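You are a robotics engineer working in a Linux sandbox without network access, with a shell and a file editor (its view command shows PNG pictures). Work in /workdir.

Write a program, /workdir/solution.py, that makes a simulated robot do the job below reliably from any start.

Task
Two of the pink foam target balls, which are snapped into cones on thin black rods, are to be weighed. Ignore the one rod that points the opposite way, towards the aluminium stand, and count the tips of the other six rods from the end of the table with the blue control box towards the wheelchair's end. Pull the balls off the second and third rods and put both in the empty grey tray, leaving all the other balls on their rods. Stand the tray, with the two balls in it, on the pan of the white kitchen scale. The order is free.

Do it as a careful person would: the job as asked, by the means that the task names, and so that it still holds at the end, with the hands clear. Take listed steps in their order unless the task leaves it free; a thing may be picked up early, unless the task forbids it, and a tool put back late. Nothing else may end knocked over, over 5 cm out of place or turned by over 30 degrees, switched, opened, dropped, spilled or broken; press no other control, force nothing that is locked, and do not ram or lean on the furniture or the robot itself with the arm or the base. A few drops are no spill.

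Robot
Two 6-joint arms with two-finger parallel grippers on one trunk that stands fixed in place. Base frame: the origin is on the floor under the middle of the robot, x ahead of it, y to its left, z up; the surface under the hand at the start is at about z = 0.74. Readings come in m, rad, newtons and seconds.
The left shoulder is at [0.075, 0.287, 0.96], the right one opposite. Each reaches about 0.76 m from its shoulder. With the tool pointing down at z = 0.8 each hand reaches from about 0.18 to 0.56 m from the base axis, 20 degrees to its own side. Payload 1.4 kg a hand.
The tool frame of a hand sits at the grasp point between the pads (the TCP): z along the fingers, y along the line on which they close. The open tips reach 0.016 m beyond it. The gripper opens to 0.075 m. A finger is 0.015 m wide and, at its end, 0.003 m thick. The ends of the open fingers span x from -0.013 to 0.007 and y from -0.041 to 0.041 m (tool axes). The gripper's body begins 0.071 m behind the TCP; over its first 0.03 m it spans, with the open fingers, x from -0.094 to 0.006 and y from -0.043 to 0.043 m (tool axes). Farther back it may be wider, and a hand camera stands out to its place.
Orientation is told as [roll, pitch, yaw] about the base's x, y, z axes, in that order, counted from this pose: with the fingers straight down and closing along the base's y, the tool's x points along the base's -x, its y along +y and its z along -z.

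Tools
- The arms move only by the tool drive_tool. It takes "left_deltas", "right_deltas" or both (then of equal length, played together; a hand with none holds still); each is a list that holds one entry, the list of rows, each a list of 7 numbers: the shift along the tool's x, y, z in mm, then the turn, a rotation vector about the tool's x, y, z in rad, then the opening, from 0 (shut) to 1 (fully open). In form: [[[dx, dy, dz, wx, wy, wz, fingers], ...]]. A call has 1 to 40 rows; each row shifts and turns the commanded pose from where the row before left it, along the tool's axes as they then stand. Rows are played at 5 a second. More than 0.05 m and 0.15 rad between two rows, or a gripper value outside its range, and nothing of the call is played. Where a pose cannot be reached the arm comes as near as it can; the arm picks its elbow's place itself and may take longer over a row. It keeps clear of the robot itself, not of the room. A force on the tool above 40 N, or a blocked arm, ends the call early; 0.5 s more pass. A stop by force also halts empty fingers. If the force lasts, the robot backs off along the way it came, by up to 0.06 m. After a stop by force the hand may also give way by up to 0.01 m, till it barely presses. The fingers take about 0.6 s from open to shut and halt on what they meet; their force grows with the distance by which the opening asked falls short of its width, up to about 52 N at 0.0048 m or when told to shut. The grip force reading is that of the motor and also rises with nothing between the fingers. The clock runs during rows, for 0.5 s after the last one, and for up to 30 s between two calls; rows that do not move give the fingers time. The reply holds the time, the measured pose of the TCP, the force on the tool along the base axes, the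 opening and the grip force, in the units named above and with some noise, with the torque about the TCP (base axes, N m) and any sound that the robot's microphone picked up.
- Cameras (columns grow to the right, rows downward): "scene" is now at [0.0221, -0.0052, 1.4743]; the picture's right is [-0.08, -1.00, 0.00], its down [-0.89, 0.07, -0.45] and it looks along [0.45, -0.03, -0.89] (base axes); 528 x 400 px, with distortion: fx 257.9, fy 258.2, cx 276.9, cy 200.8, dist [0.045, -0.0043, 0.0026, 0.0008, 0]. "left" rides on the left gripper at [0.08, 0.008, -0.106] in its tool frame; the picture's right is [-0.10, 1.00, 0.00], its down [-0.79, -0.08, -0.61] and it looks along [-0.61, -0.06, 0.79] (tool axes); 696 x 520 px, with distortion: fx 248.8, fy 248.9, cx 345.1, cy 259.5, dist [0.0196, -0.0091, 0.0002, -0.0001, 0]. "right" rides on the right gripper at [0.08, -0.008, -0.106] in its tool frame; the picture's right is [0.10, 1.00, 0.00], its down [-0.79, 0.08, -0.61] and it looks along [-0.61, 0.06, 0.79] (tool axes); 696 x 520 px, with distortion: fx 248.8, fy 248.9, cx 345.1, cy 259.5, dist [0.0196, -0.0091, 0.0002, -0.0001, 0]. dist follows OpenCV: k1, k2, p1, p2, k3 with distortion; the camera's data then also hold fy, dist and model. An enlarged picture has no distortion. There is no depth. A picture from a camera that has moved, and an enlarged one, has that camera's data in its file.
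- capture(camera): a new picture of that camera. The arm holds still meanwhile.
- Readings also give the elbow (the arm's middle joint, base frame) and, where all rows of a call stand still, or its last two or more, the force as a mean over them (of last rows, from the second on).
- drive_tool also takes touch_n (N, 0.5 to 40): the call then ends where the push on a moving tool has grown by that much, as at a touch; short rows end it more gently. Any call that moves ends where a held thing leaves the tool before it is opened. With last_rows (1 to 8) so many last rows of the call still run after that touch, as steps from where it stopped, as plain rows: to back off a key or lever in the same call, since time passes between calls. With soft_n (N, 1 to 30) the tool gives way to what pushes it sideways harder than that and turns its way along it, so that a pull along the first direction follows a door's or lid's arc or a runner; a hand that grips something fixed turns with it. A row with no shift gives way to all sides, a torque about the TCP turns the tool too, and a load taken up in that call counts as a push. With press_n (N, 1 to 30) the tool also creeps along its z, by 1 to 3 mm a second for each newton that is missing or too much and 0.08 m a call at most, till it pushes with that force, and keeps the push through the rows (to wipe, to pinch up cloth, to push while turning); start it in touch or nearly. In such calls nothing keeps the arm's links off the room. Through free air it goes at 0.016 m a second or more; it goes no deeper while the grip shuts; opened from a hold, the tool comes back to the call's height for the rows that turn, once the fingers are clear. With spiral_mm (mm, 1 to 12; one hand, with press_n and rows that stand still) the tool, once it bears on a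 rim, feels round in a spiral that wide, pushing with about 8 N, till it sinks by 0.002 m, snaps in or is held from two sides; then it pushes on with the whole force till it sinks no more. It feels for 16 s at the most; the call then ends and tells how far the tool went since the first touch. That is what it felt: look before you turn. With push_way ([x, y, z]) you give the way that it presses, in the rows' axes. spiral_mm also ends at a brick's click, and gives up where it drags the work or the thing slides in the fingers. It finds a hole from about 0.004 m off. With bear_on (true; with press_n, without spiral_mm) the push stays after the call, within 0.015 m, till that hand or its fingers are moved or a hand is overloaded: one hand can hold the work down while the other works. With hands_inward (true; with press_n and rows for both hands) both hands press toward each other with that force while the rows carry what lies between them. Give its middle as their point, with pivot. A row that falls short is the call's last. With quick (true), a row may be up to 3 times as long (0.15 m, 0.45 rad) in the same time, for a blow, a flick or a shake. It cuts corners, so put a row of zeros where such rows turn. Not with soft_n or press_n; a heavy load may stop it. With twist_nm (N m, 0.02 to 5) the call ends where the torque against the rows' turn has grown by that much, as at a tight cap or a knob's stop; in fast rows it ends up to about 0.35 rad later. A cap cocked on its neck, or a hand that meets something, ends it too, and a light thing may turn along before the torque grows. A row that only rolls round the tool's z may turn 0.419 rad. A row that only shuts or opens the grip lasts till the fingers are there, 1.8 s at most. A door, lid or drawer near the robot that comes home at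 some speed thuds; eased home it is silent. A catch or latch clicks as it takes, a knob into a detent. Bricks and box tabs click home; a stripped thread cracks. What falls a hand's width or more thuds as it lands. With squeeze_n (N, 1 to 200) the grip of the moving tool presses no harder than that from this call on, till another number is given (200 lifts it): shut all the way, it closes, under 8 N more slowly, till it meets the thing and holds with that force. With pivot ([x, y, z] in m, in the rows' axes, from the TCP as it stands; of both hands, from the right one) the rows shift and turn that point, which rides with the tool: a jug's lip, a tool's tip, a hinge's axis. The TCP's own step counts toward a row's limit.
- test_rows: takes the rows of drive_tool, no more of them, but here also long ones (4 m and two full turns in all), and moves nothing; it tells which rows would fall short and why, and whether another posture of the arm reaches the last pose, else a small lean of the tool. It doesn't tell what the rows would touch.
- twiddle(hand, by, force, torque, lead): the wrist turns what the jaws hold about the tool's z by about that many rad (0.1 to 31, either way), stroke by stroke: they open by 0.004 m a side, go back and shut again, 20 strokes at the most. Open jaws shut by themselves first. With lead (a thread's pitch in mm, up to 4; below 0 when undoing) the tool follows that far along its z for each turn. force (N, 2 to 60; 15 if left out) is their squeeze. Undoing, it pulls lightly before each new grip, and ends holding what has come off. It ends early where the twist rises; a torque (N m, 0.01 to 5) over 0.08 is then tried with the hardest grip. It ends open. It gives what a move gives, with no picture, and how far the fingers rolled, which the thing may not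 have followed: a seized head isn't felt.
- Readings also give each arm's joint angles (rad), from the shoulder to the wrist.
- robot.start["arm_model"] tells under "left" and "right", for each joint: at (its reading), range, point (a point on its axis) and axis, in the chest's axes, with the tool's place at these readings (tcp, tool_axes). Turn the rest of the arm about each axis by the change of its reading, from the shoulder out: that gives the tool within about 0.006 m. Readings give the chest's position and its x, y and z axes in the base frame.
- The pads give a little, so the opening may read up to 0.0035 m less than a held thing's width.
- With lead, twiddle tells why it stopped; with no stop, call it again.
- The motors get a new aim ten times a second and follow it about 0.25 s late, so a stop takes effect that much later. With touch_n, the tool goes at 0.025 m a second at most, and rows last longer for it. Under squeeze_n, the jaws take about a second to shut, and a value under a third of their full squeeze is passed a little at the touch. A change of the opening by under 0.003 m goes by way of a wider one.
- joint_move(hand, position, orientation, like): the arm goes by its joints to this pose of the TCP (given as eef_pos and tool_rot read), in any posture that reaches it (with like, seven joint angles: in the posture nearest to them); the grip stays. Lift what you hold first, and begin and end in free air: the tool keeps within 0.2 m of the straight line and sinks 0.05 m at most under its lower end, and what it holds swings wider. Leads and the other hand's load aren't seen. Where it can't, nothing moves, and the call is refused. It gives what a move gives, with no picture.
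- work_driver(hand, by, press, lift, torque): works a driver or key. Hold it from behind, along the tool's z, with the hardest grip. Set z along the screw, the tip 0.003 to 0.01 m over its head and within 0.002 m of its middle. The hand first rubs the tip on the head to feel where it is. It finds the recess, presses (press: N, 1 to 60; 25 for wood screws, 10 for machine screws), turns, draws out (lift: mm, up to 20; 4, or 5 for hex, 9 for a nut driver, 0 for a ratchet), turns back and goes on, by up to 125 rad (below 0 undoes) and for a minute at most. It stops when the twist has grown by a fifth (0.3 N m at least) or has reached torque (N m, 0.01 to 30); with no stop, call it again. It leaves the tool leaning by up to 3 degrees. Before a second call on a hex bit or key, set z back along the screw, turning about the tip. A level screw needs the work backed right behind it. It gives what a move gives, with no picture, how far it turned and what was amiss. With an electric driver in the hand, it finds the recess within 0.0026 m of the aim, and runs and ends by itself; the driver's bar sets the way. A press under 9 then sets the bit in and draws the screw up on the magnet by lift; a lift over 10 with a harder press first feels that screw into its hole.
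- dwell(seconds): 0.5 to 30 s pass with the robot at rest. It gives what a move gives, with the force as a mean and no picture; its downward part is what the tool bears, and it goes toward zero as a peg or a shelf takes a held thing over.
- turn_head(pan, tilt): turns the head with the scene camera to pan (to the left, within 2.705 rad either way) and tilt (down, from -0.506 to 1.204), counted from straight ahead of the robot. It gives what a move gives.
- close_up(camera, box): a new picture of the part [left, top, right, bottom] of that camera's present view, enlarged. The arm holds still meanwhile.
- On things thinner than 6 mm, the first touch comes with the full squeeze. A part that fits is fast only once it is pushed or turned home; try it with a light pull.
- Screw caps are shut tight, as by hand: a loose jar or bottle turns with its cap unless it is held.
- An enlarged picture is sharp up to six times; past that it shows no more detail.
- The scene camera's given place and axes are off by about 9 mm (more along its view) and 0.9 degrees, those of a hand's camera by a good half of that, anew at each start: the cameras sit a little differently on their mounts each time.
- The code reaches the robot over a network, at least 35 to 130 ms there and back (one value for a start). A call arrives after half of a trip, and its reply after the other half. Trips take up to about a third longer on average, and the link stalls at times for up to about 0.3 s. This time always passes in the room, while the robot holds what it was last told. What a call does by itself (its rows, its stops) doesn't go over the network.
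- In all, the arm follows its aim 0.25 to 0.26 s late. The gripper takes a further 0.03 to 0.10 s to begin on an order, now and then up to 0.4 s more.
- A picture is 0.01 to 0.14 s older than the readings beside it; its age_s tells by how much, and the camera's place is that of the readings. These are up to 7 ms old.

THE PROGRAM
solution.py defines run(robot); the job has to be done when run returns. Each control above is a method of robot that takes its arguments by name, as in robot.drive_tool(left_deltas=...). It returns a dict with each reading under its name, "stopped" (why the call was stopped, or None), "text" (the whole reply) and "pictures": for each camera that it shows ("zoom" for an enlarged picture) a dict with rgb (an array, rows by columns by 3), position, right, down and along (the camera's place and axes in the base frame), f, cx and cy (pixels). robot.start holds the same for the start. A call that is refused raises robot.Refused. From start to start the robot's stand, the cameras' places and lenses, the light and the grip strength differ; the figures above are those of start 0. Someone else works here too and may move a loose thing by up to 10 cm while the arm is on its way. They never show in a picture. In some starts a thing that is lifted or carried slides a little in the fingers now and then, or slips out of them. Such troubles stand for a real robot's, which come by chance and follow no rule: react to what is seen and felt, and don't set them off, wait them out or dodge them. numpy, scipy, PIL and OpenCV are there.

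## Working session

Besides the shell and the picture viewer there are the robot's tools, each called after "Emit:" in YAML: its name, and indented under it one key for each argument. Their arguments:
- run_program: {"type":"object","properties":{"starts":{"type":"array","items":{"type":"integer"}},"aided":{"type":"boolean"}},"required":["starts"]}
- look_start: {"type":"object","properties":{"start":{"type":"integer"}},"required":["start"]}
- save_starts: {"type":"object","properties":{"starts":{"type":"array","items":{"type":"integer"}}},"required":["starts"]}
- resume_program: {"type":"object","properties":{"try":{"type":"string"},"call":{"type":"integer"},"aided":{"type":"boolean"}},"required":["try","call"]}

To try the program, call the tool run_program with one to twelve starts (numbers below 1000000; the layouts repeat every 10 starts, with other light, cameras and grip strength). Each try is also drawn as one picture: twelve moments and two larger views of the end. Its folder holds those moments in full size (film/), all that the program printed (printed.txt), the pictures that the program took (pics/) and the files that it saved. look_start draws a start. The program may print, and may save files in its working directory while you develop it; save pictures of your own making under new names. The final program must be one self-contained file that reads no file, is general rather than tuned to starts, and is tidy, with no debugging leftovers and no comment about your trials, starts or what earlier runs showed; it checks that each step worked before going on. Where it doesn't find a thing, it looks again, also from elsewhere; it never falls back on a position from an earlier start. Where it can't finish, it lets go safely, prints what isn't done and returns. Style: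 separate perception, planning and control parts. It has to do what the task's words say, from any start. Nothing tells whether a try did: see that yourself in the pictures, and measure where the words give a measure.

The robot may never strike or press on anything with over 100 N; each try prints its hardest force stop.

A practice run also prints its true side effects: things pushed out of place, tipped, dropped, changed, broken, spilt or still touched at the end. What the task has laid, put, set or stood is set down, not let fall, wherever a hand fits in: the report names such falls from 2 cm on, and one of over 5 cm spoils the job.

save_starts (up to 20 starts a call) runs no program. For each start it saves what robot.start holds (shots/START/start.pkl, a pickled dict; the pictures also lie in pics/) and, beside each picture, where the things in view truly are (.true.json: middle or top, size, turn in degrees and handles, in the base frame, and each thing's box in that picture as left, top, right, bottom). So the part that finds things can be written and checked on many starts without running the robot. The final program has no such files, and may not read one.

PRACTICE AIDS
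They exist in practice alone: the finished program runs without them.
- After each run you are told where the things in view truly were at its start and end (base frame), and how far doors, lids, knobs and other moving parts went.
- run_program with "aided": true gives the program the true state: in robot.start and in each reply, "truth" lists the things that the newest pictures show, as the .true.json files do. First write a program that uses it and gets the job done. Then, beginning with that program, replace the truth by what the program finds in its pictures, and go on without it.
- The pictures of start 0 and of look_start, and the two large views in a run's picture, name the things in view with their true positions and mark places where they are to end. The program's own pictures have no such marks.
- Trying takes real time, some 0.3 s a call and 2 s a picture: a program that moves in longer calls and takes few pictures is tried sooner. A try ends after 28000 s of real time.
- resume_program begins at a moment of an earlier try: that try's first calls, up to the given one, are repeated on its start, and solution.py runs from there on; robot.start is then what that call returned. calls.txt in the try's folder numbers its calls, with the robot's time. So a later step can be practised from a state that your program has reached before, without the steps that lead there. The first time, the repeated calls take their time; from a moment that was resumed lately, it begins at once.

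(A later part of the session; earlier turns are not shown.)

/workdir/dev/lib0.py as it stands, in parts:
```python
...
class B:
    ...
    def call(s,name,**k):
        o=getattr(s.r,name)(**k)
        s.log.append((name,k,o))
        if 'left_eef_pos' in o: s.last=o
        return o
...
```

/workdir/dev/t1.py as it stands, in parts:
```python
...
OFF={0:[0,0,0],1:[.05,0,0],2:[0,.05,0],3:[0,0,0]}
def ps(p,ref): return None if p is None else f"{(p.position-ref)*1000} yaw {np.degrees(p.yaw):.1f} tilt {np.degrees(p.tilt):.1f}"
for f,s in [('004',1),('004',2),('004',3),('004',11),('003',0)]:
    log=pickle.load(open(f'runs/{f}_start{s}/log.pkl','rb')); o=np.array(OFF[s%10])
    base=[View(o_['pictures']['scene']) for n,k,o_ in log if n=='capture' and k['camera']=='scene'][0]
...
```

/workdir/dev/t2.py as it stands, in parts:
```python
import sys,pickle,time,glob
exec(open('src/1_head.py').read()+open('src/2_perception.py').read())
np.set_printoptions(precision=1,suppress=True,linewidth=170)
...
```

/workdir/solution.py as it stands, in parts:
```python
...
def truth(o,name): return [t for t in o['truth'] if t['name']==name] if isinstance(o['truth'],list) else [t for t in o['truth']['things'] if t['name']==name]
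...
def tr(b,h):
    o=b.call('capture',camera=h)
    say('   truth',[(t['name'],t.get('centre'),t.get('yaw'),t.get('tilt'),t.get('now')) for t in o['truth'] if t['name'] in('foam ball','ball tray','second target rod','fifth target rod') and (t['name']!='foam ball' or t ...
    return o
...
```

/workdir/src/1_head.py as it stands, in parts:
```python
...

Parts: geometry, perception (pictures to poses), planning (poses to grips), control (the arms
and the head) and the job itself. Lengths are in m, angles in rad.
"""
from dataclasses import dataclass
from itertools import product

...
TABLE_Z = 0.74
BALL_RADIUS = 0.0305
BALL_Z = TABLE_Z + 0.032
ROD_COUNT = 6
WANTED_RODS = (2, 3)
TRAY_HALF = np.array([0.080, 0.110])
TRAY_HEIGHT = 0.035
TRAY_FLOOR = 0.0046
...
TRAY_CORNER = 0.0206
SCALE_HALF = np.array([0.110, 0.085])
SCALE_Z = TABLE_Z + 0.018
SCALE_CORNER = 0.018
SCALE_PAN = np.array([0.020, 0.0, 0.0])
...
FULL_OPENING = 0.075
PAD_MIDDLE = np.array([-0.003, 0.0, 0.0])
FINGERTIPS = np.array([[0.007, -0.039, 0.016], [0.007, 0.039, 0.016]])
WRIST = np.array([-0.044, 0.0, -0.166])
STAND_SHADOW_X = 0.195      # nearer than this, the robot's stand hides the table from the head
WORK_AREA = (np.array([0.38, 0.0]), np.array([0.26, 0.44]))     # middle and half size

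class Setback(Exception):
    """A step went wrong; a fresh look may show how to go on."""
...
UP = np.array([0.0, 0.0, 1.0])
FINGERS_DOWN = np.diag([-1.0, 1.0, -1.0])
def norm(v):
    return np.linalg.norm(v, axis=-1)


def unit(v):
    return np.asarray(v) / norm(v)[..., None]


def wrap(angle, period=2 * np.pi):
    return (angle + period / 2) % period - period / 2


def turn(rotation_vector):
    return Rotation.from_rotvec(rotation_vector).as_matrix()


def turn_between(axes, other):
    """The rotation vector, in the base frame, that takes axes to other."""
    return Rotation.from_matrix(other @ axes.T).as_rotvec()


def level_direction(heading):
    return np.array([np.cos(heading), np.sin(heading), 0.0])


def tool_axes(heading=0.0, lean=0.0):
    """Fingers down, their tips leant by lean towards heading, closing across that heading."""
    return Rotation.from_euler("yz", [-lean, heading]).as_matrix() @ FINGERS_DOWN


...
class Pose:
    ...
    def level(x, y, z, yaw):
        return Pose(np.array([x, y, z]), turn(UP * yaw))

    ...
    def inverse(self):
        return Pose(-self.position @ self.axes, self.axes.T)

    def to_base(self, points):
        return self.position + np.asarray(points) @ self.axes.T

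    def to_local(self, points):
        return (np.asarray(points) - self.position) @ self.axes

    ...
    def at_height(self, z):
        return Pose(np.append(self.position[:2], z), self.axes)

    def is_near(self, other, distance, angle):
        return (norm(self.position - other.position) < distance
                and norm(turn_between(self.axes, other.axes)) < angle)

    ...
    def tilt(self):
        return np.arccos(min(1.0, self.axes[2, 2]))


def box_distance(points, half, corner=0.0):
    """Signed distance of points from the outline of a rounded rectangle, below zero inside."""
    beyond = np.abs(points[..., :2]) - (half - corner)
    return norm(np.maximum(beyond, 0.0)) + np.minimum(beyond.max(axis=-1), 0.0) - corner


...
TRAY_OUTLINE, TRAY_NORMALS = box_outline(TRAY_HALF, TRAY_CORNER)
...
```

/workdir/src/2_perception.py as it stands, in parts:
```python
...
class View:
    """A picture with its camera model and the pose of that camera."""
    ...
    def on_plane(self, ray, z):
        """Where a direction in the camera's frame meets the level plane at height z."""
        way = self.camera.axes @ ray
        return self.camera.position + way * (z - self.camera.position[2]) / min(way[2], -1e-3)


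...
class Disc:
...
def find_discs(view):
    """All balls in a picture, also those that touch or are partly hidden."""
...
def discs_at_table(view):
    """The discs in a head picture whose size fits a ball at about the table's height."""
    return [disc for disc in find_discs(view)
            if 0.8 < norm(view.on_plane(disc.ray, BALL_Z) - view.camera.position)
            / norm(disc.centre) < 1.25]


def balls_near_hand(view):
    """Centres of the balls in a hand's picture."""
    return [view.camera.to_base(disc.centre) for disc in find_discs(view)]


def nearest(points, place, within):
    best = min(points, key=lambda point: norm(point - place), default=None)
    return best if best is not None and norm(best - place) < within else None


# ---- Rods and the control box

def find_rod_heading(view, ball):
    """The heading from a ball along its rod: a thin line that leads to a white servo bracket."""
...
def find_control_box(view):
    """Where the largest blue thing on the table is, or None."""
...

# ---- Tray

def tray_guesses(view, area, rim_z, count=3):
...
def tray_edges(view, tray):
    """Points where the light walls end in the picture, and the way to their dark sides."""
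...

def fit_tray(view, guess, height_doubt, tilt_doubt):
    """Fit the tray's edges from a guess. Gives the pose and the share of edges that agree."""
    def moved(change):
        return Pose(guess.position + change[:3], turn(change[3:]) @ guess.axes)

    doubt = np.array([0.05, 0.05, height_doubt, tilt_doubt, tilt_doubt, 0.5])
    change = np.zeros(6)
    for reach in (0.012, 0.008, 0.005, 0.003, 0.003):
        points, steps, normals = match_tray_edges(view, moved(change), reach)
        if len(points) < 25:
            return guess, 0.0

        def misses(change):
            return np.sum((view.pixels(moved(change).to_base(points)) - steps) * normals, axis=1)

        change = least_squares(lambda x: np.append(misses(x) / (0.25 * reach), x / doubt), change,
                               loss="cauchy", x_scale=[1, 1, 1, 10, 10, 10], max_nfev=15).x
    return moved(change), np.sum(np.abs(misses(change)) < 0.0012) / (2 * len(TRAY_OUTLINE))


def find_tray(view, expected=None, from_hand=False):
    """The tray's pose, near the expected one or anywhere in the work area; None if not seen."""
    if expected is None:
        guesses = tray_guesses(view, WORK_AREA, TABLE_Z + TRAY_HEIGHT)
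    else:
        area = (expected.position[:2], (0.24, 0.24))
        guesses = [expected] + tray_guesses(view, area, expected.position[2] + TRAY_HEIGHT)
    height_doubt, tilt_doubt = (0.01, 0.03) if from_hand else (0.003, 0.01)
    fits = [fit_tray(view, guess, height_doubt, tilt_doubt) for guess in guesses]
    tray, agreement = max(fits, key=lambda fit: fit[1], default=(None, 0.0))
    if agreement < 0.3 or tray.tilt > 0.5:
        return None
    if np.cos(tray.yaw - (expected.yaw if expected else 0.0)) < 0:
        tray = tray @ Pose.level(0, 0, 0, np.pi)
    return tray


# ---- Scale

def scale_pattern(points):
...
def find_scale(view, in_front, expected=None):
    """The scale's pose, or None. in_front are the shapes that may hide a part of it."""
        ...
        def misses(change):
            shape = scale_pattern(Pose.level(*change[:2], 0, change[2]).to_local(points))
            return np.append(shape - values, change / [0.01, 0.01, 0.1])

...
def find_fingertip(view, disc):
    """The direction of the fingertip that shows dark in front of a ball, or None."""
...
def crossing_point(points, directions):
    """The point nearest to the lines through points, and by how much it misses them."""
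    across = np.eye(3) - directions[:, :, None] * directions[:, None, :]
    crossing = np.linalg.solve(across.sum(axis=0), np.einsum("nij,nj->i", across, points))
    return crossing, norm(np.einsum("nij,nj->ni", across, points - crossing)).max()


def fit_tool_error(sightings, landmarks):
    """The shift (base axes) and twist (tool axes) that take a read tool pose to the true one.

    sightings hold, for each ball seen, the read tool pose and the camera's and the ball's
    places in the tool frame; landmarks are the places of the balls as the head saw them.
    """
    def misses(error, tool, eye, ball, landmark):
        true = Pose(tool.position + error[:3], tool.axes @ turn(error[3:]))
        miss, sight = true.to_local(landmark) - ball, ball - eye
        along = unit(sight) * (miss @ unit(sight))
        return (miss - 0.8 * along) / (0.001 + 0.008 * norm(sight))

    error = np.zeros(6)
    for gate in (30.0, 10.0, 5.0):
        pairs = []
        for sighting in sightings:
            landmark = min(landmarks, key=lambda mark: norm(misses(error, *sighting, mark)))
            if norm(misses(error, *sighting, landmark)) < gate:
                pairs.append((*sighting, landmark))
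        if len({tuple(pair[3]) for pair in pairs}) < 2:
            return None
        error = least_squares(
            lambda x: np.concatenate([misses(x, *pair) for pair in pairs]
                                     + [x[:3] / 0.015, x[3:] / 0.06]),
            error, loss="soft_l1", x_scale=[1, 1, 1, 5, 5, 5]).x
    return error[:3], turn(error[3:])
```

```bash
cd /workdir; python - <<'E'
s=open('src/1_head.py').read()
s=s.replace("from dataclasses import dataclass\n","from dataclasses import dataclass, replace\n")
s=s.replace("""WRIST = np.array([-0.044, 0.0, -0.166])
""","""WRIST = np.array([-0.044, 0.0, -0.166])
SHOULDERS = {"left": np.array([0.06, 0.3, 0.96]), "right": np.array([0.06, -0.3, 0.96])}
""")
s=s.replace("""    def is_near(self""","""    def towards(self, other, share):
        return Pose(self.position + share * (other.position - self.position),
                    turn(share * turn_between(self.axes, other.axes)) @ self.axes)

    def is_near(self""")
open('src/1_head.py','w').write(s)
s=open('src/2_perception.py').read()
i=s.index("\n\ndef fit_tool_error")
s=s[:i]+"\n\n"
s=s.replace('''# ---- Tray
''','''def find_row_of_tips(view):
    """The balls on the six rods that point this way, counted from the control box, or None."""
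    balls = sorted((view.on_plane(disc.ray, BALL_Z) for disc in discs_at_table(view)),
                   key=lambda ball: ball[0])
    if len(balls) > 1 and balls[-1][0] - balls[-2][0] > 0.2:
        balls.pop()     # its rod points the opposite way
    box = find_control_box(view)
    if len(balls) != ROD_COUNT or box is None:
        return None
    away_from_box = np.sign(np.mean(balls, axis=0)[1] - box[1])
    return sorted(balls, key=lambda ball: away_from_box * ball[1])


# ---- Tray
''')
s=s.replace("# ---- Rods and the control box","# ---- Rods")
open('src/2_perception.py','w').write(s)
E
cat > src/3_planning.py <<'E'
# ======================================================================================
# Planning
# ======================================================================================

PULL_LENGTH = 0.03
RELEASE_OPENING = 0.072
PINCH_OPENING = 0.03
PINCH_DEPTH = 0.005         # of the TCP below the tray's rim
CARRY_CLEARANCE = 0.015


@dataclass(frozen=True)
class Rod:
    seat: np.ndarray        # the centre of a ball that is snapped into its cone
    heading: float = None   # from the seat along the rod; measured for the wanted rods only

    @property
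    def wanted(self):
        return self.heading is not None


@dataclass(frozen=True)
class Scene:
    tray: Pose
    scale: Pose
    rods: list
    balls: list

    def ball_on(self, rod):
        return nearest(self.balls, rod.seat, 0.03)

    def in_tray(self, ball):
        return box_distance(self.tray.to_local(ball), TRAY_HALF) < -0.01

    @property
    def balls_in_tray(self):
        return [ball for ball in self.balls if self.in_tray(ball)]

    @property
    def balls_to_fetch(self):
        """Pairs of a ball and its rod, or of a ball that lies loose and None."""
        seats = [rod.seat for rod in self.rods]
        loose = [(ball, None) for ball in self.balls
                 if not self.in_tray(ball) and nearest(seats, ball, 0.03) is None]
        return loose + [(self.ball_on(rod), rod) for rod in self.rods
                        if rod.wanted and self.ball_on(rod) is not None]

    @property
    def other_balls_seated(self):
        return all(self.ball_on(rod) is not None for rod in self.rods if not rod.wanted)

    @property
    def tray_goal(self):
        yaw = self.tray.yaw + wrap(self.scale.yaw - self.tray.yaw, np.pi)
        return Pose.level(*self.scale.to_base(SCALE_PAN), yaw)

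    @property
    def tray_on_pan(self):
        return self.tray.is_near(self.tray_goal, 0.012, 0.14)

    @property
    def tray_lies_flat(self):
        outline = self.scale.to_local(self.tray.to_base(TRAY_OUTLINE))
        return (over_scale(self.scale, self.tray.position, inset=0.02)
                or box_distance(outline, SCALE_HALF, SCALE_CORNER).min() > 0)

    def without(self, ball):
        return replace(self, balls=[other for other in self.balls if other is not ball])

    def with_tray(self, tray, seen_balls=()):
        """The scene with the tray, and the balls in it, at another pose."""
        moved = replace(self, tray=tray)
        seen = [ball for ball in seen_balls if moved.in_tray(ball)
                and abs(tray.to_local(ball)[2] - TRAY_FLOOR - BALL_RADIUS) < 0.015]
        carried = [tray.to_base(self.tray.to_local(ball)) for ball in self.balls_in_tray]
        hidden = sorted(carried, key=lambda ball: min((norm(ball - s) for s in seen), default=0))
        outside = [ball for ball in self.balls if not self.in_tray(ball)]
        return replace(moved, balls=outside + seen + hidden[len(seen):])


def over_scale(scale, point, inset=0.0):
    return box_distance(scale.to_local(point), SCALE_HALF) < -inset


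def grasp_pose(point, axes):
    """The tool pose that has point between the middles of the pads."""
    return Pose(point - axes @ PAD_MIDDLE, axes)


def reach_slack(side, tool):
    """How far (m) a tool pose is from the limits of an arm; below zero if out of reach."""
    wrist = tool.to_base(WRIST) - SHOULDERS[side]
    outward = unit(wrist * [1, 1, 0])
    across = np.array([-outward[1], outward[0], 0.0])
    along_x, along_y, fingers = tool.axes.T
    stretch = norm(wrist - 0.02 * outward - 0.074 * unit(fingers - across * (fingers @ across)))
    roll = np.arctan2(along_x @ across, along_y @ across)
    return min(0.505 - stretch, stretch - 0.16, 0.1 * (1.9 - abs(roll)))


def hand_spheres(opening):
    """Spheres (x, y, z, radius in the tool frame) that cover the fingers and the camera."""
    finger = np.array([[-0.002, 0.002, 0.012, 0.008], [-0.006, 0.004, 0.0, 0.011],
                       [-0.016, 0.008, -0.02, 0.016], [-0.028, 0.013, -0.04, 0.022]])
    finger[:, 1] += opening / 2
    return np.vstack([finger, finger * [1, -1, 1, 1], [0.085, 0.0, -0.115, 0.028]])


def gaps(scene, tool, spheres, cones):
    """The free space between spheres that ride on the tool and each thing on the table."""
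    centres = tool.to_base(spheres[:, :3])
    at_tray, at_scale = scene.tray.to_local(centres), scene.scale.to_local(centres)
    walls = np.hypot(box_distance(at_tray, TRAY_HALF - 0.002, TRAY_CORNER),
                     np.maximum(at_tray[:, 2] - TRAY_HEIGHT, 0.0))
    scale = np.hypot(np.maximum(box_distance(at_scale, SCALE_HALF), 0.0), at_scale[:, 2])
    bodies = scene.balls + [rod.seat + 0.025 * level_direction(rod.heading) for rod in cones]
    round_things = norm(centres - np.reshape(bodies, (-1, 1, 3))) - BALL_RADIUS
    return np.vstack([walls, scale, round_things]) - spheres[:, 3]


def pose_cost(side, tool, free_space=np.array([1.0])):
    """Zero for an easy pose, more the nearer it is to a limit or a thing; infinite beyond."""
    slack = reach_slack(side, tool)
    if slack < 0 or free_space.min() < -0.006:
        return np.inf
    return (max(0.0, 1 - slack / 0.04) ** 2
            + np.sum(np.maximum(0.0, 1 - free_space / 0.012) ** 2))


def cheapest(options, task):
    """The first member of each option is its cost; gives the option with the least."""
    best = min(options, key=lambda option: option[0], default=(np.inf,))
    if np.isinf(best[0]):
        raise Setback(f"there is no way to {task}")
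    return best


def release_options(scene, side):
    """Tool poses that lay a held ball on the tray's floor, with their costs."""
    spheres = np.vstack([hand_spheres(RELEASE_OPENING), [*PAD_MIDDLE, BALL_RADIUS]])
    cones = [rod for rod in scene.rods if rod.wanted]
    bearing = np.arctan2(*(scene.tray.position - SHOULDERS[side])[1::-1])
    for x, y, swing, lean in product((-0.025, 0.0, 0.025), (-0.065, -0.04, 0.04, 0.065),
                                     np.radians(np.arange(-75, 76, 15)), (0.15, 0.4, 0.65)):
        spot = scene.tray.to_base([x, y, TRAY_FLOOR + BALL_RADIUS + 0.002])
        tool = grasp_pose(spot, tool_axes(bearing + swing, lean))
        awkward = 0.3 * lean + 0.1 * abs(swing) + 10 * abs(y) + 0.5 * norm(spot - SHOULDERS[side])
        yield pose_cost(side, tool, gaps(scene, tool, spheres, cones)) + awkward, tool


def plan_release(scene, side):
    return cheapest(release_options(scene, side), "lay the ball in the tray")[1]


def plan_pick(scene, ball, rod):
    """The arm and the tool axes with which to take a ball: along its rod, if it is on one."""
    scene, spheres = scene.without(ball), hand_spheres(FULL_OPENING)
    cones = [other for other in scene.rods if other.wanted and other is not rod]
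    headings = [rod.heading] if rod else np.radians(np.arange(-105, 106, 15))
    pull = -PULL_LENGTH * level_direction(rod.heading) if rod else np.zeros(3)
    options = []
    for side in SHOULDERS:
        delivery = min(cost for cost, _ in release_options(scene, side))
        for heading, lean in product(headings, (0.1, 0.25, 0.4, 0.55, 0.7, 0.85)):
            grasp = grasp_pose(ball, tool_axes(heading, lean))
            cost = sum(pose_cost(side, tool, gaps(scene, tool, spheres, cones))
                       for tool in (grasp, grasp.shifted(pull)))
            awkward = abs(lean - 0.55) + 0.1 * abs(heading) + 3 * norm(ball - SHOULDERS[side])
            options.append((cost + delivery + awkward, side, grasp.axes))
    return cheapest(options, "take the ball")[1:]


def ball_carry_lift(scene, ball, destination):
    """How far to lift a ball so that it clears the rim and any ball on its straight way."""
    way = np.linspace(ball, destination, 30)[:, :2]
    tops = [scene.tray.position[2] + TRAY_HEIGHT]
    tops += [other[2] + BALL_RADIUS for other in scene.balls if norm(way - other[:2]).min() < 0.06]
    if over_scale(scene.scale, np.column_stack([way, way[:, 0]]), inset=-0.04).any():
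        tops.append(SCALE_Z)
    return max(tops) + CARRY_CLEARANCE - (ball[2] - BALL_RADIUS)


def plan_pinch(scene, sides):
    """The arm and the tool pose with which to pinch a short wall and carry the tray to the pan."""
    spheres = hand_spheres(PINCH_OPENING)
    cones = [rod for rod in scene.rods if rod.wanted]
    options = []
    for side, end, offset, heading, lean in product(
            sides, (-1, 1), (0.0, -0.025, 0.025, -0.045, 0.045), (0.0, np.pi), (0.0, 0.2, 0.4)):
        wall = np.array([offset, end * (TRAY_HALF[1] - 0.002), TRAY_HEIGHT - PINCH_DEPTH])
        grip = grasp_pose(wall, tool_axes(heading, lean))
        tool = scene.tray @ grip
        cost = (pose_cost(side, tool, gaps(scene, tool, spheres, cones))
                + pose_cost(side, scene.tray_goal @ grip))
        options.append((cost + 15 * abs(offset) + lean + 0.1 * heading, side, tool))
    return cheapest(options, "carry the tray")[1:]


def next_tray_stop(scene):
    """Where the lifted tray goes next: towards the pan, but never across the display's end."""
    goal = scene.tray_goal.at_height(scene.tray.position[2])
    short_by = SCALE_PAN[0] - scene.scale.to_local(scene.tray.position)[0]
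    if short_by > 0.02:
        return Pose.level(*(scene.tray.position + short_by * scene.scale.axes[:, 0]), goal.yaw)
    distance = norm(goal.position - scene.tray.position)
    stop = scene.tray.towards(goal, 0.16 / distance if distance > 0.2 else 1.0)
    return Pose.level(*stop.position, stop.yaw)


E
cat > src/4_control.py <<'E'
# ======================================================================================
# Control
# ======================================================================================

FAST, CAREFUL, SLOW = 0.15, 0.05, 0.015     # m/s
ROW_TIME = 0.2
SAFE_Z = 0.87
PARKED = {"left": Pose(np.array([0.25, 0.42, 1.0]), FINGERS_DOWN),
          "right": Pose(np.array([0.25, -0.42, 1.0]), FINGERS_DOWN)}
MOST_LEAD = np.array([0.02, 0.02, 0.02, 0.06, 0.06, 0.06])


def close_up(robot, camera, view, points):
    """An enlarged picture of the part of a camera's view that holds points."""
    pixels = view.pixels(points)
    low, high = pixels.min(axis=0), pixels.max(axis=0)
    size = view.size * np.clip(((high - low) / view.size).max(), 0.25, 1.0)
    corner = np.clip((low + high - size) / 2, 0, view.size - size)
    box = [int(value) for value in (*corner, *(corner + size))]
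    return View(robot.close_up(camera=camera, box=box)["pictures"]["zoom"])


class Head:
    """The scene camera."""

    def __init__(self, robot):
        self.robot = robot
        self.view = None

    def overview(self, pan, tilt):
        self.robot.turn_head(pan=pan, tilt=tilt)
        self.view = View(self.robot.capture(camera="scene")["pictures"]["scene"])
        return self.view

    def look_at(self, middle, half):
        """A close-up of a rectangle of the table."""
        corners = [[*(middle[:2] + np.multiply(half, signs)), TABLE_Z]
                   for signs in product((-1, 1), repeat=2)]
        return close_up(self.robot, "scene", self.view, corners)


@dataclass(frozen=True)
class Load:
    """How a held thing is put back: the tool pose where it rests and the height to go there at."""
    rest: Pose
    carry_z: float


class Arm:
    """An arm with its gripper and camera. Poses are those of its tool."""

    def __init__(self, robot, side):
        self.robot, self.side = robot, side
        self.take_readings(robot.start)
        self.aim = self.read                # the commanded pose
        self.lead = np.zeros(6)             # how far the aim has to lie beyond a goal
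        self.twist = np.eye(3)              # from the tool's axes as read to the true ones
        self.mount = self.read.inverse() @ View(robot.start["pictures"][side]).camera
        self.eye = None                     # the camera's true place on the tool, once measured
        self.opening = self.approach_opening = FULL_OPENING
        self.load = None

    # ---- Sensing

    def take_readings(self, reply):
        angles = reply[f"{self.side}_tool_rot"]
        self.read = Pose(np.array(reply[f"{self.side}_eef_pos"], float),
                         Rotation.from_euler("xyz", angles).as_matrix() @ FINGERS_DOWN)
        self.elbow = np.array(reply[f"{self.side}_elbow"], float)
        self.width = reply[f"{self.side}_width"]

    @property
    def pose(self):
        return Pose(self.read.position, self.read.axes @ self.twist)

    @property
    def camera(self):
        return self.pose @ Pose(self.mount.position if self.eye is None else self.eye,
                                self.mount.axes)

    @property
    def links(self):
        """Sets of points that enclose the upper arm, the forearm and the wrist."""
        wrist = self.pose.to_base(WRIST)
        joints = [SHOULDERS[self.side], self.elbow, wrist + 0.06 * UP, wrist - 0.06 * UP]
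        ball = 0.075 * unit([way for way in product((-1, 0, 1), repeat=3) if any(way)])
        return [np.vstack([start + ball, end + ball]) for start, end in zip(joints, joints[1:])]

    def look(self, at=None):
        """A picture by the hand's camera; enlarged if at gives a point on the tool."""
        view = View(self.robot.capture(camera=self.side)["pictures"][self.side])
        self.read = view.camera @ self.mount.inverse()
        if at is not None:
            view = close_up(self.robot, self.side, view, [self.read.to_base(at)])
        view.camera = self.camera
        return view

    def level_by(self, seen):
        """Correct the twist by a thing that is level in truth. Gives its corrected pose."""
        before = self.pose
        self.twist = self.read.axes.T @ turn(np.cross(seen.axes[:, 2], UP)) @ before.axes
        return self.pose @ before.inverse() @ seen

    # ---- Moving

    def drive(self, aim, speed, **options):
        """Take the commanded pose straight to aim."""
        shift, rotation = aim.position - self.aim.position, turn_between(self.aim.axes, aim.axes)
        count = min(40, 1 + int(max(norm(shift) / (speed * ROW_TIME), norm(rotation) / 0.08)))
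        spin = rotation @ self.aim.axes / count
        rows = [np.r_[1000 * shift @ self.aim.axes @ turn(spin * index) / count, spin,
                      self.opening / FULL_OPENING].tolist() for index in range(count)]
        try:
            reply = self.robot.drive_tool(**{f"{self.side}_deltas": [rows]}, **options)
        except self.robot.Refused as refusal:
            raise Setback(f"the {self.side} arm refused a move: {refusal}") from None
        self.take_readings(reply)
        self.aim = self.read if reply["stopped"] else aim
        if reply["stopped"]:
            raise Setback(f"the {self.side} arm stopped: {reply['stopped']}")
        if self.load and not self.holds_something:
            raise Setback(f"the {self.side} hand lost its load")

    def move(self, goal, opening):
        """Cross free air quickly."""
        self.opening, self.lead = opening, np.zeros(6)
        for _ in range(3):
            aim = Pose(goal.position, goal.axes @ self.twist.T)
            self.drive(aim, FAST)
            if self.read.is_near(aim, 0.015, 0.04):
                return
            self.aim = self.read

    def guide(self, goal, speed=CAREFUL, tolerance=0.0025):
        """Go to goal in short stages, steering against the joints' sag and friction."""
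        start = self.pose
        count = 1 + int(norm(goal.position - start.position) / 0.06)
        for index in range(1, count + 5):
            if index > count and self.pose.is_near(goal, tolerance, 0.02):
                return
            lag = np.append(self.aim.position - self.read.position,
                            turn_between(self.read.axes, self.aim.axes))
            self.lead = np.clip(self.lead + 0.7 * (lag - self.lead), -MOST_LEAD, MOST_LEAD)
            stage = start.towards(goal, min(1.0, index / count))
            self.drive(Pose(stage.position + self.lead[:3],
                            turn(self.lead[3:]) @ stage.axes @ self.twist.T), speed)

    def home_in(self, goal, way, stages, locate):
        """Close in on a goal from the direction way, by stages of (distance, tolerance).

        locate looks and gives the goal anew, and whether it is sure of it.
        """
        stage = 0
        for _ in range(len(stages) + 8):
            distance, tolerance = stages[stage]
            self.guide(goal.shifted(distance * way), tolerance=tolerance / 2)
            goal, sure = locate()
            if sure and self.pose.is_near(goal.shifted(distance * way), tolerance, 0.05):
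                stage += 1
                if stage == len(stages):
                    return
            elif stage > 0 and not (sure and self.pose.is_near(goal.shifted(distance * way),
                                                               0.015, 0.2)):
                self.guide(self.pose.shifted((stages[0][0] - distance) * way), tolerance=0.006)
                stage = 0
        raise Setback(f"the {self.side} hand could not home in")

    def pull(self, way):
        """Draw what the hand holds along way until it has come free."""
        start = self.pose.position
        for length in (0.022, 0.008, 0.008, 0.008, 0.008):
            self.drive(self.aim.shifted(length * way), SLOW)
            if (self.pose.position - start) @ way > PULL_LENGTH - 0.008:
                return
        raise Setback("the ball does not come off")

    def lower(self, z):
        """Sink step by step until the load stands, which it should at about height z."""
        step, pressed = 0.004, 0.0
        while pressed < (0.005 if self.pose.position[2] < z + 0.005 else 0.018):
            before = self.pose.position[2]
            if before < z - 0.012:
                raise Setback("the load found nothing to stand on")
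            self.drive(self.aim.shifted(-step * UP), SLOW)
            sunk = before - self.pose.position[2]
            pressed = pressed + step - sunk if sunk < step / 2 else 0.0
        self.drive(self.aim.shifted(min(pressed, 0.008) * UP), SLOW)

    # ---- Gripping

    @property
    def holds_something(self):
        return self.opening == 0 and self.width > 0.001

    def set_fingers(self, opening, **options):
        self.opening = opening
        for _ in range(8):
            before = self.width
            self.drive(self.aim, SLOW, **options)
            if abs(self.width - before) < 0.001 or abs(self.width - opening) < 0.002:
                return

    def grip(self, force, widths):
        """Shut the fingers and check that they hold a thing of a width between widths."""
        self.approach_opening = self.opening
        self.set_fingers(0.0, squeeze_n=force)
        if not widths[0] < self.width < widths[1]:
            raise Setback(f"the {self.side} hand missed its grip")

    def lift(self, by):
        self.load = Load(self.pose, self.pose.position[2] + by)
        self.guide(self.pose.shifted(by * UP), tolerance=0.004)

    def release(self, opening):
        self.load = None
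        self.set_fingers(opening)

    def put_back(self):
        load = self.load
        try:
            self.set_fingers(0.0)
            for stop in (self.pose.at_height(load.carry_z), load.rest.at_height(load.carry_z),
                         load.rest):
                self.guide(stop, tolerance=0.004)
        except Setback as setback:
            print(f"Could not put the load back: {setback}.")
        self.load = None

    def retreat(self):
        """Put back what the hand still holds, rise clear of the table and park."""
        if self.load and self.holds_something:
            self.put_back()
        self.load = None
        if self.holds_something:
            self.release(self.approach_opening)
        if self.pose.position[2] < SAFE_Z:
            self.guide(self.pose.at_height(SAFE_Z), 2 * CAREFUL, tolerance=0.02)
        if not self.pose.is_near(PARKED[self.side], 0.03, 0.2):
            self.move(PARKED[self.side], FULL_OPENING)


E
cat > src/5_job.py <<'E'
# ======================================================================================
# The job
# ======================================================================================

ROUNDS = 14
HEAD_STATIONS = ((0.0, 0.95), (0.12, 1.05), (-0.12, 0.85), (0.3, 0.8), (-0.3, 1.0))
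BALL_SQUEEZE, BALL_WIDTHS = 25, (0.012, 0.064)
WALL_SQUEEZE, WALL_WIDTHS = 200, (0.001, 0.007)


class TrayTracker:
    """Follows the tray with a hand's camera and keeps a planned tool pose tied to it."""

    def __init__(self, head, arm, scene, plan):
        self.head, self.arm, self.scene, self.plan = head, arm, scene, plan
        self.planned_for = None
        self.tool_in_tray = None

    def locate(self):
        view = self.arm.look()
        tray = find_tray(view, self.scene.tray, from_hand=True)
        if tray is None:
            return self.locate_from_head(), False
        if self.scene.tray_lies_flat:
            tray = self.arm.level_by(tray)
            view.camera = self.arm.camera
        self.scene = self.scene.with_tray(tray, balls_near_hand(view))
        if self.planned_for is None or not tray.is_near(self.planned_for, 0.02, 0.15):
            self.planned_for = tray
            self.tool_in_tray = tray.inverse() @ self.plan(self.scene)
        return tray @ self.tool_in_tray, True

    def locate_from_head(self):
        tray = find_tray(self.head.look_at(*WORK_AREA), self.scene.tray)
        if tray is None:
            raise Setback("the tray is out of sight")
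        self.scene, self.planned_for = self.scene.with_tray(tray), None
        return self.plan(self.scene)


class Job:
    def __init__(self, robot):
        self.head = Head(robot)
        self.arms = {side: Arm(robot, side) for side in SHOULDERS}
        self.rods = None
        self.scene = None

    def run(self):
        """Work until the job is done. Gives what is left undone, in words."""
        for round_number in range(ROUNDS + 1):
            try:
                self.clear_hands()
                self.survey()
                if round_number == ROUNDS or not self.take_next_step():
                    break
            except Setback as setback:
                print(f"Setback: {setback}.")
        return self.undone()

    def take_next_step(self):
        scene = self.scene
        if len(scene.balls_in_tray) < len(WANTED_RODS):
            if not scene.balls_to_fetch:
                return False
            self.fetch_ball(*scene.balls_to_fetch[0])
        elif not scene.tray_on_pan:
            self.stand_tray_on_scale()
        else:
            return False
        return True

    def undone(self):
        if self.scene is None:
            return ["the rods, the tray and the scale were not all found"]
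        checks = {"the two balls are not both in the tray":
                  len(self.scene.balls_in_tray) == len(WANTED_RODS),
                  "the tray does not stand on the pan": self.scene.tray_on_pan,
                  "another ball is not on its rod": self.scene.other_balls_seated}
        return [fault for fault, passed in checks.items() if not passed]

    def clear_hands(self):
        for arm in self.arms.values():
            arm.retreat()

    # ---- Looking

    def survey(self):
        """Find all things, from further head poses as long as something is missing."""
        found = None
        for station in HEAD_STATIONS:
            overview = self.head.overview(*station)
            self.rods = self.rods or self.find_rods(overview)
            found = (self.rods and self.find_scene(overview)) or found
            if found and found.other_balls_seated and len(WANTED_RODS) == (
                    len(found.balls_in_tray) + len(found.balls_to_fetch)):
                break
        if not found:
            raise Setback("the rods, the tray or the scale cannot be seen")
        self.scene = found

    def find_rods(self, overview):
        rods = []
        for number, seat in enumerate(find_row_of_tips(overview) or [], start=1):
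            heading = None
            if number in WANTED_RODS:
                view = self.head.look_at(seat + [0.18, 0.0, 0.0], (0.24, 0.2))
                heading = find_rod_heading(view, seat)
                if heading is None:
                    return None
            rods.append(Rod(seat, heading))
        return rods

    def find_scene(self, overview):
        view = self.head.look_at(*WORK_AREA)
        tray = find_tray(view)
        last_scale = self.scene.scale if self.scene else None
        scale = tray and find_scale(view, [tray_body(tray), tray_body(tray.at_height(SCALE_Z))],
                                    last_scale)
        if not scale:
            return None
        if over_scale(scale, tray.position):
            tray = fit_tray(view, tray.at_height(SCALE_Z))[0]
            scale = find_scale(view, [tray_body(tray)], scale) or scale

        scene = Scene(tray, scale, self.rods, [])
        farthest = max(rod.seat[0] for rod in self.rods) + 0.15
        for picture in (view, overview):
            for disc in discs_at_table(picture):
                ball = picture.on_plane(disc.ray, BALL_Z)
                if scene.in_tray(ball):
                    ball = picture.on_plane(disc.ray, tray.position[2] + TRAY_FLOOR + BALL_RADIUS)
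                elif over_scale(scale, ball):
                    ball = picture.on_plane(disc.ray, SCALE_Z + BALL_RADIUS)
                if ball[0] < farthest and nearest(scene.balls, ball, BALL_RADIUS) is None:
                    scene.balls.append(ball)
        return scene

    @staticmethod
    def sight_ball(arm, expected, within):
        for _ in range(3):
            ball = nearest(balls_near_hand(arm.look()), expected, within)
            if ball is not None:
                return ball
            arm.guide(arm.pose.shifted(-0.015 * arm.pose.axes[:, 2]), tolerance=0.006)
        raise Setback("the ball is not where it was seen")

    def measure_eye(self, arm, ball):
        """Find the camera's place on the hand from both fingertips, seen in front of a ball."""
        axes, rays = arm.pose.axes, []
        for tip in FINGERTIPS:
            backdrop = tip + 0.075 * unit(tip - arm.mount.position)
            for _ in range(3):
                arm.guide(Pose(ball - axes @ backdrop, axes), 2 * CAREFUL, tolerance=0.006)
                view = arm.look(at=tip)
                discs = sorted(find_discs(view), key=lambda disc: -disc.radius)
                ray = find_fingertip(view, discs[0]) if discs else None
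                if ray is not None:
                    rays.append(arm.mount.axes @ ray)
                    break
                ball = self.sight_ball(arm, ball, 0.04)
                backdrop = backdrop + [-0.006, 0.0, 0.0]
            else:
                raise Setback("a fingertip does not show")
        eye, miss = crossing_point(FINGERTIPS, np.array(rays))
        if miss > 0.002 or norm(eye - arm.mount.position) > 0.025:
            raise Setback("the fingertips do not show where they should")
        arm.eye = eye

    # ---- Balls

    def fetch_ball(self, ball, rod):
        side, axes = plan_pick(self.scene, ball, rod)
        arm, scene = self.arms[side], self.scene.without(ball)
        self.grasp_ball(arm, ball, axes)
        grasp_z = arm.pose.position[2]
        if rod:
            arm.pull(-level_direction(rod.heading))
        release = plan_release(scene, side)
        arm.lift(grasp_z + ball_carry_lift(scene, ball, release.position) - arm.pose.position[2])

        tracker = TrayTracker(self.head, arm, scene, lambda seen: plan_release(seen, side))
        release = release.shifted((grasp_z - ball[2]) * UP)
        hover = arm.load.carry_z - release.position[2]
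        arm.home_in(release, UP, ((hover, 0.01), (0.0, 0.005)), tracker.locate)
        arm.release(RELEASE_OPENING)

    def grasp_ball(self, arm, ball, axes):
        arm.move(Pose(ball - axes @ [-0.03, 0.0, 0.15], axes), FULL_OPENING)
        ball = self.sight_ball(arm, ball, 0.06)
        if arm.eye is None:
            self.measure_eye(arm, ball)

        def locate():
            nonlocal ball
            ball = self.sight_ball(arm, ball, 0.04)
            return grasp_pose(ball, axes), True

        stages = ((0.065, 0.012), (0.03, 0.005), (0.0, 0.0045))
        arm.home_in(grasp_pose(ball, axes), -axes[:, 2], stages, locate)
        arm.grip(BALL_SQUEEZE, BALL_WIDTHS)

    # ---- Tray

    def stand_tray_on_scale(self):
        measured = [side for side, arm in self.arms.items() if arm.eye is not None]
        side, pinch = plan_pinch(self.scene, measured)
        arm = self.arms[side]
        arm.move(pinch.shifted(0.1 * UP), PINCH_OPENING)
        tracker = TrayTracker(self.head, arm, self.scene, lambda seen: plan_pinch(seen, [side])[1])
        arm.home_in(pinch, UP, ((0.07, 0.015), (0.033, 0.005), (0.0, 0.0045)), tracker.locate)
        tray = tracker.scene.tray
        height_error = tray.position[2] - self.scene.tray.position[2]
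        arm.grip(WALL_SQUEEZE, WALL_WIDTHS)
        held = arm.pose.inverse() @ tray

        arm.lift(SCALE_Z + CARRY_CLEARANCE + 0.003 - self.scene.tray.position[2])
        tray = self.carry_over_pan(arm, held, height_error)
        arm.lower(arm.pose.position[2] - (tray.position[2] - height_error - SCALE_Z))
        arm.release(PINCH_OPENING)

    def carry_over_pan(self, arm, held, height_error):
        """Bring the tray level over the pan. Gives its pose there, as the hand sees it.

        The hand's camera tells how the tray hangs in the fingers, the head where it is
        against the scale. height_error is by how much the hand sees things too high.
        """
        scene, carry_z = self.scene, SCALE_Z + CARRY_CLEARANCE + 0.003 + height_error
        for _ in range(10):
            tray = find_tray(arm.look(), arm.pose @ held, from_hand=True)
            if tray is None:
                raise Setback("the tray does not show in the hand")
            held = arm.pose.inverse() @ tray
            if norm(box_distance(held.inverse().position, TRAY_HALF)) > 0.01 or tray.tilt > 0.3:
                raise Setback("the tray has slid in the fingers")

            view = self.head.look_at(*WORK_AREA)
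            seen = find_tray(view, tray.shifted(-height_error * UP))
            scale = seen and find_scale(view, arm.links + [tray_body(seen)], scene.scale)
            scale_seen = bool(scale) and scale.is_near(self.scene.scale, 0.13, 0.6)
            scene = replace(scene, tray=seen or tray, scale=scale if scale_seen else scene.scale)
            if scale_seen and scene.tray.at_height(SCALE_Z).is_near(scene.tray_goal, 0.005, 0.06):
                return tray

            stop = next_tray_stop(scene)
            shifted = tray.position + stop.position - scene.tray.position
            goal = Pose.level(*shifted[:2], carry_z, tray.yaw + wrap(stop.yaw - scene.tray.yaw))
            if reach_slack(arm.side, goal @ held.inverse()) < -0.01:
                raise Setback("the pan is out of this hand's reach")
            arm.guide(goal @ held.inverse(), tolerance=0.003)
        raise Setback("the tray could not be centred over the pan")


def run(robot):
    undone = Job(robot).run()
    print("Not done: " + "; ".join(undone) + "." if undone else "Done.")
E
python - <<'E'
s=open('/workdir/src/2_perception.py').read()
s=s.replace('''def fit_tray(view, guess, height_doubt, tilt_doubt):
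    """Fit the tray's edges from a guess. Gives the pose and the share of edges that agree."""
    def moved(change):
        return Pose(guess.position + change[:3], turn(change[3:]) @ guess.axes)

    doubt''','''def fit_tray(view, guess, from_hand=False):
    """Fit the tray's edges from a guess. Gives the pose and the share of edges that agree.

    Only a hand's camera is near enough to tell the tray's height and tilt.
    """
    def moved(change):
        return Pose(guess.position + change[:3], turn(change[3:]) @ guess.axes)

    height_doubt, tilt_doubt = (0.01, 0.03) if from_hand else (1e-5, 1e-4)
    doubt''')
s=s.replace('''        change = least_squares(lambda x: np.append(misses(x) / (0.25 * reach), x / doubt), change,
                               loss="cauchy", x_scale=[1, 1, 1, 10, 10, 10], max_nfev=15).x
''','''        def softened(change):
            miss = misses(change) / (0.25 * reach)
            return np.append(np.sign(miss) * np.sqrt(np.log1p(miss ** 2)), change / doubt)

        change = least_squares(softened, change, x_scale="jac", max_nfev=15).x
''')
s=s.replace('''    height_doubt, tilt_doubt = (0.01, 0.03) if from_hand else (0.003, 0.01)
    fits = [fit_tray(view, guess, height_doubt, tilt_doubt) for guess in guesses]
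''','''    fits = [fit_tray(view, guess, from_hand) for guess in guesses]
''')
s=s.replace('''# ---- Scale
''','''def tray_body(tray):
    """Points that enclose the tray with a small margin."""
    outline = TRAY_OUTLINE + 0.004 * TRAY_NORMALS
    return tray.to_base(np.vstack([outline, outline + TRAY_HEIGHT * UP]))


# ---- Scale
''')
open('/workdir/src/2_perception.py','w').write(s)
E
cat > dev/build.py <<'E'
import sys,glob
s=''.join(open(f).read().rstrip('\n')+'\n\n\n' for f in sorted(glob.glob('/workdir/src/[1-5]_*.py'))).rstrip('\n')+'\n'
open('/workdir/dev/prog.py','w').write(s)
if len(sys.argv)>1: s+='\n\n'+''.join(open(f'/workdir/dev/{n}.py').read() for n in sys.argv[1:])
open('/workdir/solution.py','w').write(s)
E
python dev/build.py; wc -l solution.py; python -c "import solution"; python -m pyflakes solution.py 2>/dev/null; awk 'length>100' solution.py
```

```text
1326 solution.py
        last = np.minimum(len(offsets) - 1 - np.argmax(excess[:, ::-1] > 0, axis=1), len(offsets) - 2)
```

```bash
cd /workdir; cat > dev/t4.py <<'E'
import sys,pickle,time
sys.path.insert(0,'dev')
from prog import *
np.set_printoptions(precision=1,suppress=True,linewidth=170)
def ps(p,ref=0): return None if not p else f"{(p.position-ref)*1000} yaw {np.degrees(p.yaw):.1f} tilt {np.degrees(p.tilt):.1f}"
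log=pickle.load(open('runs/005_start1/log.pkl','rb'))
class R: start=log[0][2]
class H:
    def look_at(s,*a): return s.v
job=Job(R); job.head=H()
l4=pickle.load(open('runs/004_start1/log.pkl','rb'))
base=[View(o['pictures']['scene']) for n,k,o in l4 if n=='capture' and k['camera']=='scene'][0]
z=[View(o['pictures']['zoom']) for n,k,o in l4 if n=='close_up' and k['camera']=='scene']
job.head.v=z[0]; job.rods=job.find_rods(base); print([(r.seat*1000,r.heading) for r in job.rods])
job.head.v=z[1]; sc=job.scene=job.find_scene(base); print(ps(sc.tray),ps(sc.scale),len(sc.balls),len(sc.balls_to_fetch))
def hl(ax):
    e=Rotation.from_matrix(ax@FINGERS_DOWN).as_euler('xyz'); return f"head {np.degrees(e[2]):.0f} lean {-e[1]:.2f}"
for b,r in sc.balls_to_fetch:
    t=time.time(); side,ax=plan_pick(sc,b,r); t=time.time()-t; rel=plan_release(sc.without(b),side)
    print(side,hl(ax),'%.2fs'%t,'slack %.3f'%reach_slack(side,grasp_pose(b,ax)),'rel',sc.tray.to_local(rel.position)*1000,hl(rel.axes),'%.3f'%reach_slack(side,rel),'lift %.3f'%ball_carry_lift(sc.without(b),b,rel.position))
    sc=replace(sc.without(b),balls=sc.without(b).balls+[rel.to_base(PAD_MIDDLE)])
side,tool=plan_pinch(sc,['left','right']); print(side,sc.tray.to_local(tool.position)*1000,hl(tool.axes))
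last=None
for i,(n,k,o) in enumerate(log):
    if 'left_eef_pos' in o: last=o
    if n=='capture' and k['camera']=='scene':
        v=job.head.v=View(o['pictures']['scene']); t=time.time()
        if i in(154,192):
            s=job.find_scene(v); print(i,ps(s.tray),ps(s.scale),len(s.balls_in_tray),len(s.balls_to_fetch),s.tray_on_pan,s.other_balls_seated,'%.1f'%(time.time()-t))
        else:
            arm=job.arms['left' if i not in (113,134) else 'right']; arm.take_readings(last)
            tt=[x for x in o['truth'] if x['name']=='ball tray'][0]['centre']
            tr=find_tray(v,Pose.level(tt[0],tt[1],tt[2]-.0175,0)); s=tr and find_scale(v,arm.links+[tray_body(tr)],job.scene.scale)
            print(i,tt,ps(tr),'|',ps(s),'%.1f'%(time.time()-t))
for f,s in [('005',1),('004',1),('004',2),('004',3),('004',11)]:
    lg=pickle.load(open(f'runs/{f}_start{s}/log.pkl','rb')); R.start=lg[0][2]
    for side in('left','right'):
        arm=Arm(R,side); rays=[]
        for n,k,o in lg:
            if n=='close_up' and k['camera']==side:
                v=View(o['pictures']['zoom']); ds=sorted(find_discs(v),key=lambda d:-d.radius); r=find_fingertip(v,ds[0]) if ds else None
                rays.append(None if r is None else arm.mount.axes@r)
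        if len(rays)==2 and all(r is not None for r in rays):
            e,m=crossing_point(FINGERTIPS,np.array(rays)); print(f,s,side,arm.mount.position*1000,e*1000,'%.2f'%(m*1000))
        else: print(f,s,side,rays)
E
python dev/t4.py
```

```text
[(array([746.8, 190.4, 772. ]), None), (array([579.9,  73.5, 772. ]), np.float64(0.06632251157580159)), (array([ 612.9, -118. ,  772. ]), np.float64(0.25481807079119184)), (array([ 566.6, -313. ,  772. ]), None), (array([ 757.6, -338.3,  772. ]), None), (array([ 582.3, -409. ,  772. ]), None)]
[ 352.8 -108.7  740. ] yaw 0.3 tilt 0.0 [330.6 191.4 758. ] yaw 0.6 tilt 0.0 6 2
left head 4 lean 0.55 0.07s slack 0.037 rel [-26.7  42.4  36.7] head -54 lean 0.15 0.061 lift 0.048
right head 15 lean 0.55 0.07s slack 0.033 rel [ 22.2 -40.9  36.7] head 18 lean 0.15 0.163 lift 0.048
left [ -3. 108.  30.] head 0 lean -0.00
31 [0.35, -0.13, 0.757] [ 354.5 -111.6  739.5] yaw 0.3 tilt 0.0 | [331.2 190.9 758. ] yaw 0.5 tilt 0.0 1.3
50 [0.35, -0.13, 0.757] [ 354.3 -111.3  739.5] yaw 0.2 tilt 0.0 | None 1.2
100 [0.35, -0.13, 0.757] [ 354.4 -110.9  739.5] yaw 0.3 tilt 0.0 | [332.  192.3 758. ] yaw 0.7 tilt 0.0 1.4
119 [0.35, -0.13, 0.757] [ 354.3 -110.9  739.5] yaw 0.2 tilt 0.0 | [332.6 192.6 758. ] yaw 0.4 tilt 0.0 1.5
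137 [0.346, -0.118, 0.757] [350.7 -99.3 739.5] yaw 0.0 tilt 0.0 | [332.  192.3 758. ] yaw 0.7 tilt 0.0 1.4
153 [0.344, -0.127, 0.788] [ 348.7 -109.1  770.5] yaw 1.8 tilt 0.0 | [330.9 190.6 758. ] yaw -0.0 tilt 0.0 1.3
156 [0.353, 0.173, 0.798] [356.2 196.5 780.5] yaw 1.4 tilt 0.0 | [330.8 191.6 758. ] yaw 0.3 tilt 0.0 1.3
172 [0.355, 0.167, 0.775] [358.2 190.7 757.5] yaw 2.6 tilt 0.0 | [331.1 191.8 758. ] yaw 0.3 tilt 0.0 1.3
005 1 left [  78.1    8.2 -106.1] [  77.2    0.8 -112.5] 0.25
005 1 right [  79.7   -7.7 -105.6] [  72.9  -10.7 -105.4] 0.03
004 1 left [  78.1    8.2 -106.1] [  77.2    0.8 -112.4] 0.30
004 1 right [  79.7   -7.7 -105.6] [  73.   -10.7 -105.4] 0.01
004 2 left [  81.1    7.9 -106.4] [ 75.5   8.5 -96.6] 0.06
004 2 right [  79.5   -8.1 -106.1] [  76.5   -1.4 -103.9] 0.03
004 3 left [  80.7    8.2 -106.4] [ 78.3   8.7 -96.4] 0.04
004 3 right [  79.4   -7.6 -105.7] [  74.7    3.  -106.3] 0.08
004 11 left [  78.7    8.1 -106.8] [  80.6    8.9 -106. ] 0.06
004 11 right [  79.8   -7.6 -106.2] [  78.2   -4.8 -107.2] 0.24
```

```bash
cd /workdir; python - <<'E'
s=open('dev/t5.py').read()
s=s.replace("with Pool(4) as p:","idx=[i for i,(n,k,o) in enumerate(log) if n=='capture' and k['camera']!='scene' and (48<i<68 or i>116)]\n    with Pool(2) as p:").replace("[55,58,65,74,133,136,143,151,158,162,171,174,185,190]","idx[::2]").replace("range(8)","range(6)")
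open('dev/t5.py','w').write(s)
E
time python dev/t5.py
```

```text
49 left tcpz 0.824 err [ 3.6 -7.4 -4.8] tilt 3.1 agree 0.39 t 0.28 ok/bad [(0, 5), (0, 5)]
54 left tcpz 0.787 err [ 5.3 -7.8 -2.3] tilt 3.6 agree 0.32 t 0.28 ok/bad [(0, 6), (0, 4)]
58 left tcpz 0.775 err [ 5.8 -6.4 -0.9] tilt 4.1 agree 0.33 t 0.28 ok/bad [(0, 4), (2, 3)]
62 left tcpz 0.765 err [  6.2 -34.   -9. ] tilt 2.9 agree 0.33 t 0.29 ok/bad [(1, 3), (0, 5)]
66 left tcpz 0.846 err [  3.7 -18.2 -12.3] tilt 3.0 agree 0.45 t 0.26 ok/bad [(0, 6), (0, 6)]
121 right tcpz 0.795 err [-11.6   1.4  -2.2] tilt 4.9 agree 0.67 t 0.29 ok/bad [(2, 4), (4, 1)]
125 right tcpz 0.780 err [-10.1  -0.5  -2.1] tilt 5.0 agree 0.63 t 0.26 ok/bad [(1, 4), (2, 3)]
129 right tcpz 0.769 err [-9.8 -0.1 -1.9] tilt 4.9 agree 0.62 t 0.26 ok/bad [(1, 5), (1, 3)]
133 none
141 left tcpz 0.826 err [-4.6 15.5  4.8] tilt 7.5 agree 0.50 t 0.29 ok/bad [(4, 2), (5, 1)]
146 left tcpz 0.765 err [-2.  16.9  8. ] tilt 2.1 agree 0.38 t 0.27 ok/bad [(0, 2), (0, 1)]
150 left tcpz 0.778 err [-1.8 16.4 11.2] tilt 5.4 agree 0.36 t 0.27 ok/bad [(0, 1), (0, 2)]
155 left tcpz 0.807 err [-5.7  9.9 10. ] tilt 2.5 agree 0.32 t 0.30 ok/bad [(0, 1), (0, 1)]
160 none
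164 none
168 none
real	0m21.873s
user	0m42.276s
sys	0m0.201s
```

```bash
cd /workdir; cat > dev/t6.py <<'E'
import sys,pickle,time,os
sys.path.insert(0,'dev')
from prog import *
def overlay(v,tr,sc=1.0):
    im=(255*(v.rgb/255)**0.6).astype(np.uint8)[...,::-1]
    im=cv2.resize(im,None,fx=sc,fy=sc,interpolation=cv2.INTER_CUBIC)
    if tr is not None:
        pts,_=tray_edges(v,tr); P=np.clip((v.pixels(tr.to_base(pts))+.5)*sc-.5,-99,9999)
        for i,p in enumerate(P): cv2.circle(im,tuple(np.round(p*16).astype(int)),16,(0,0,255) if i<len(P)//2 else (0,255,0),-1,cv2.LINE_AA,4)
    return im
if __name__=='__main__':
    log=pickle.load(open('runs/005_start1/log.pkl','rb')); ims=[]
    for i in (49,66,121,141,146,168):
        n,k,o=log[i]; side=k['camera']; tt=[x for x in o['truth'] if x['name']=='ball tray'][0]['centre']
        v=View(o['pictures'][side]); ex=Pose.level(tt[0],tt[1],tt[2]-.0175,0); tr=find_tray(v,ex,True) or fit_tray(v,ex,True)[0]
        ims.append(overlay(v,tr)[:380])
    cv2.imwrite('view/a.png',np.vstack([np.hstack(ims[j:j+2]) for j in (0,2,4)]))
E
python dev/t6.py
```

```text
(no output)
```

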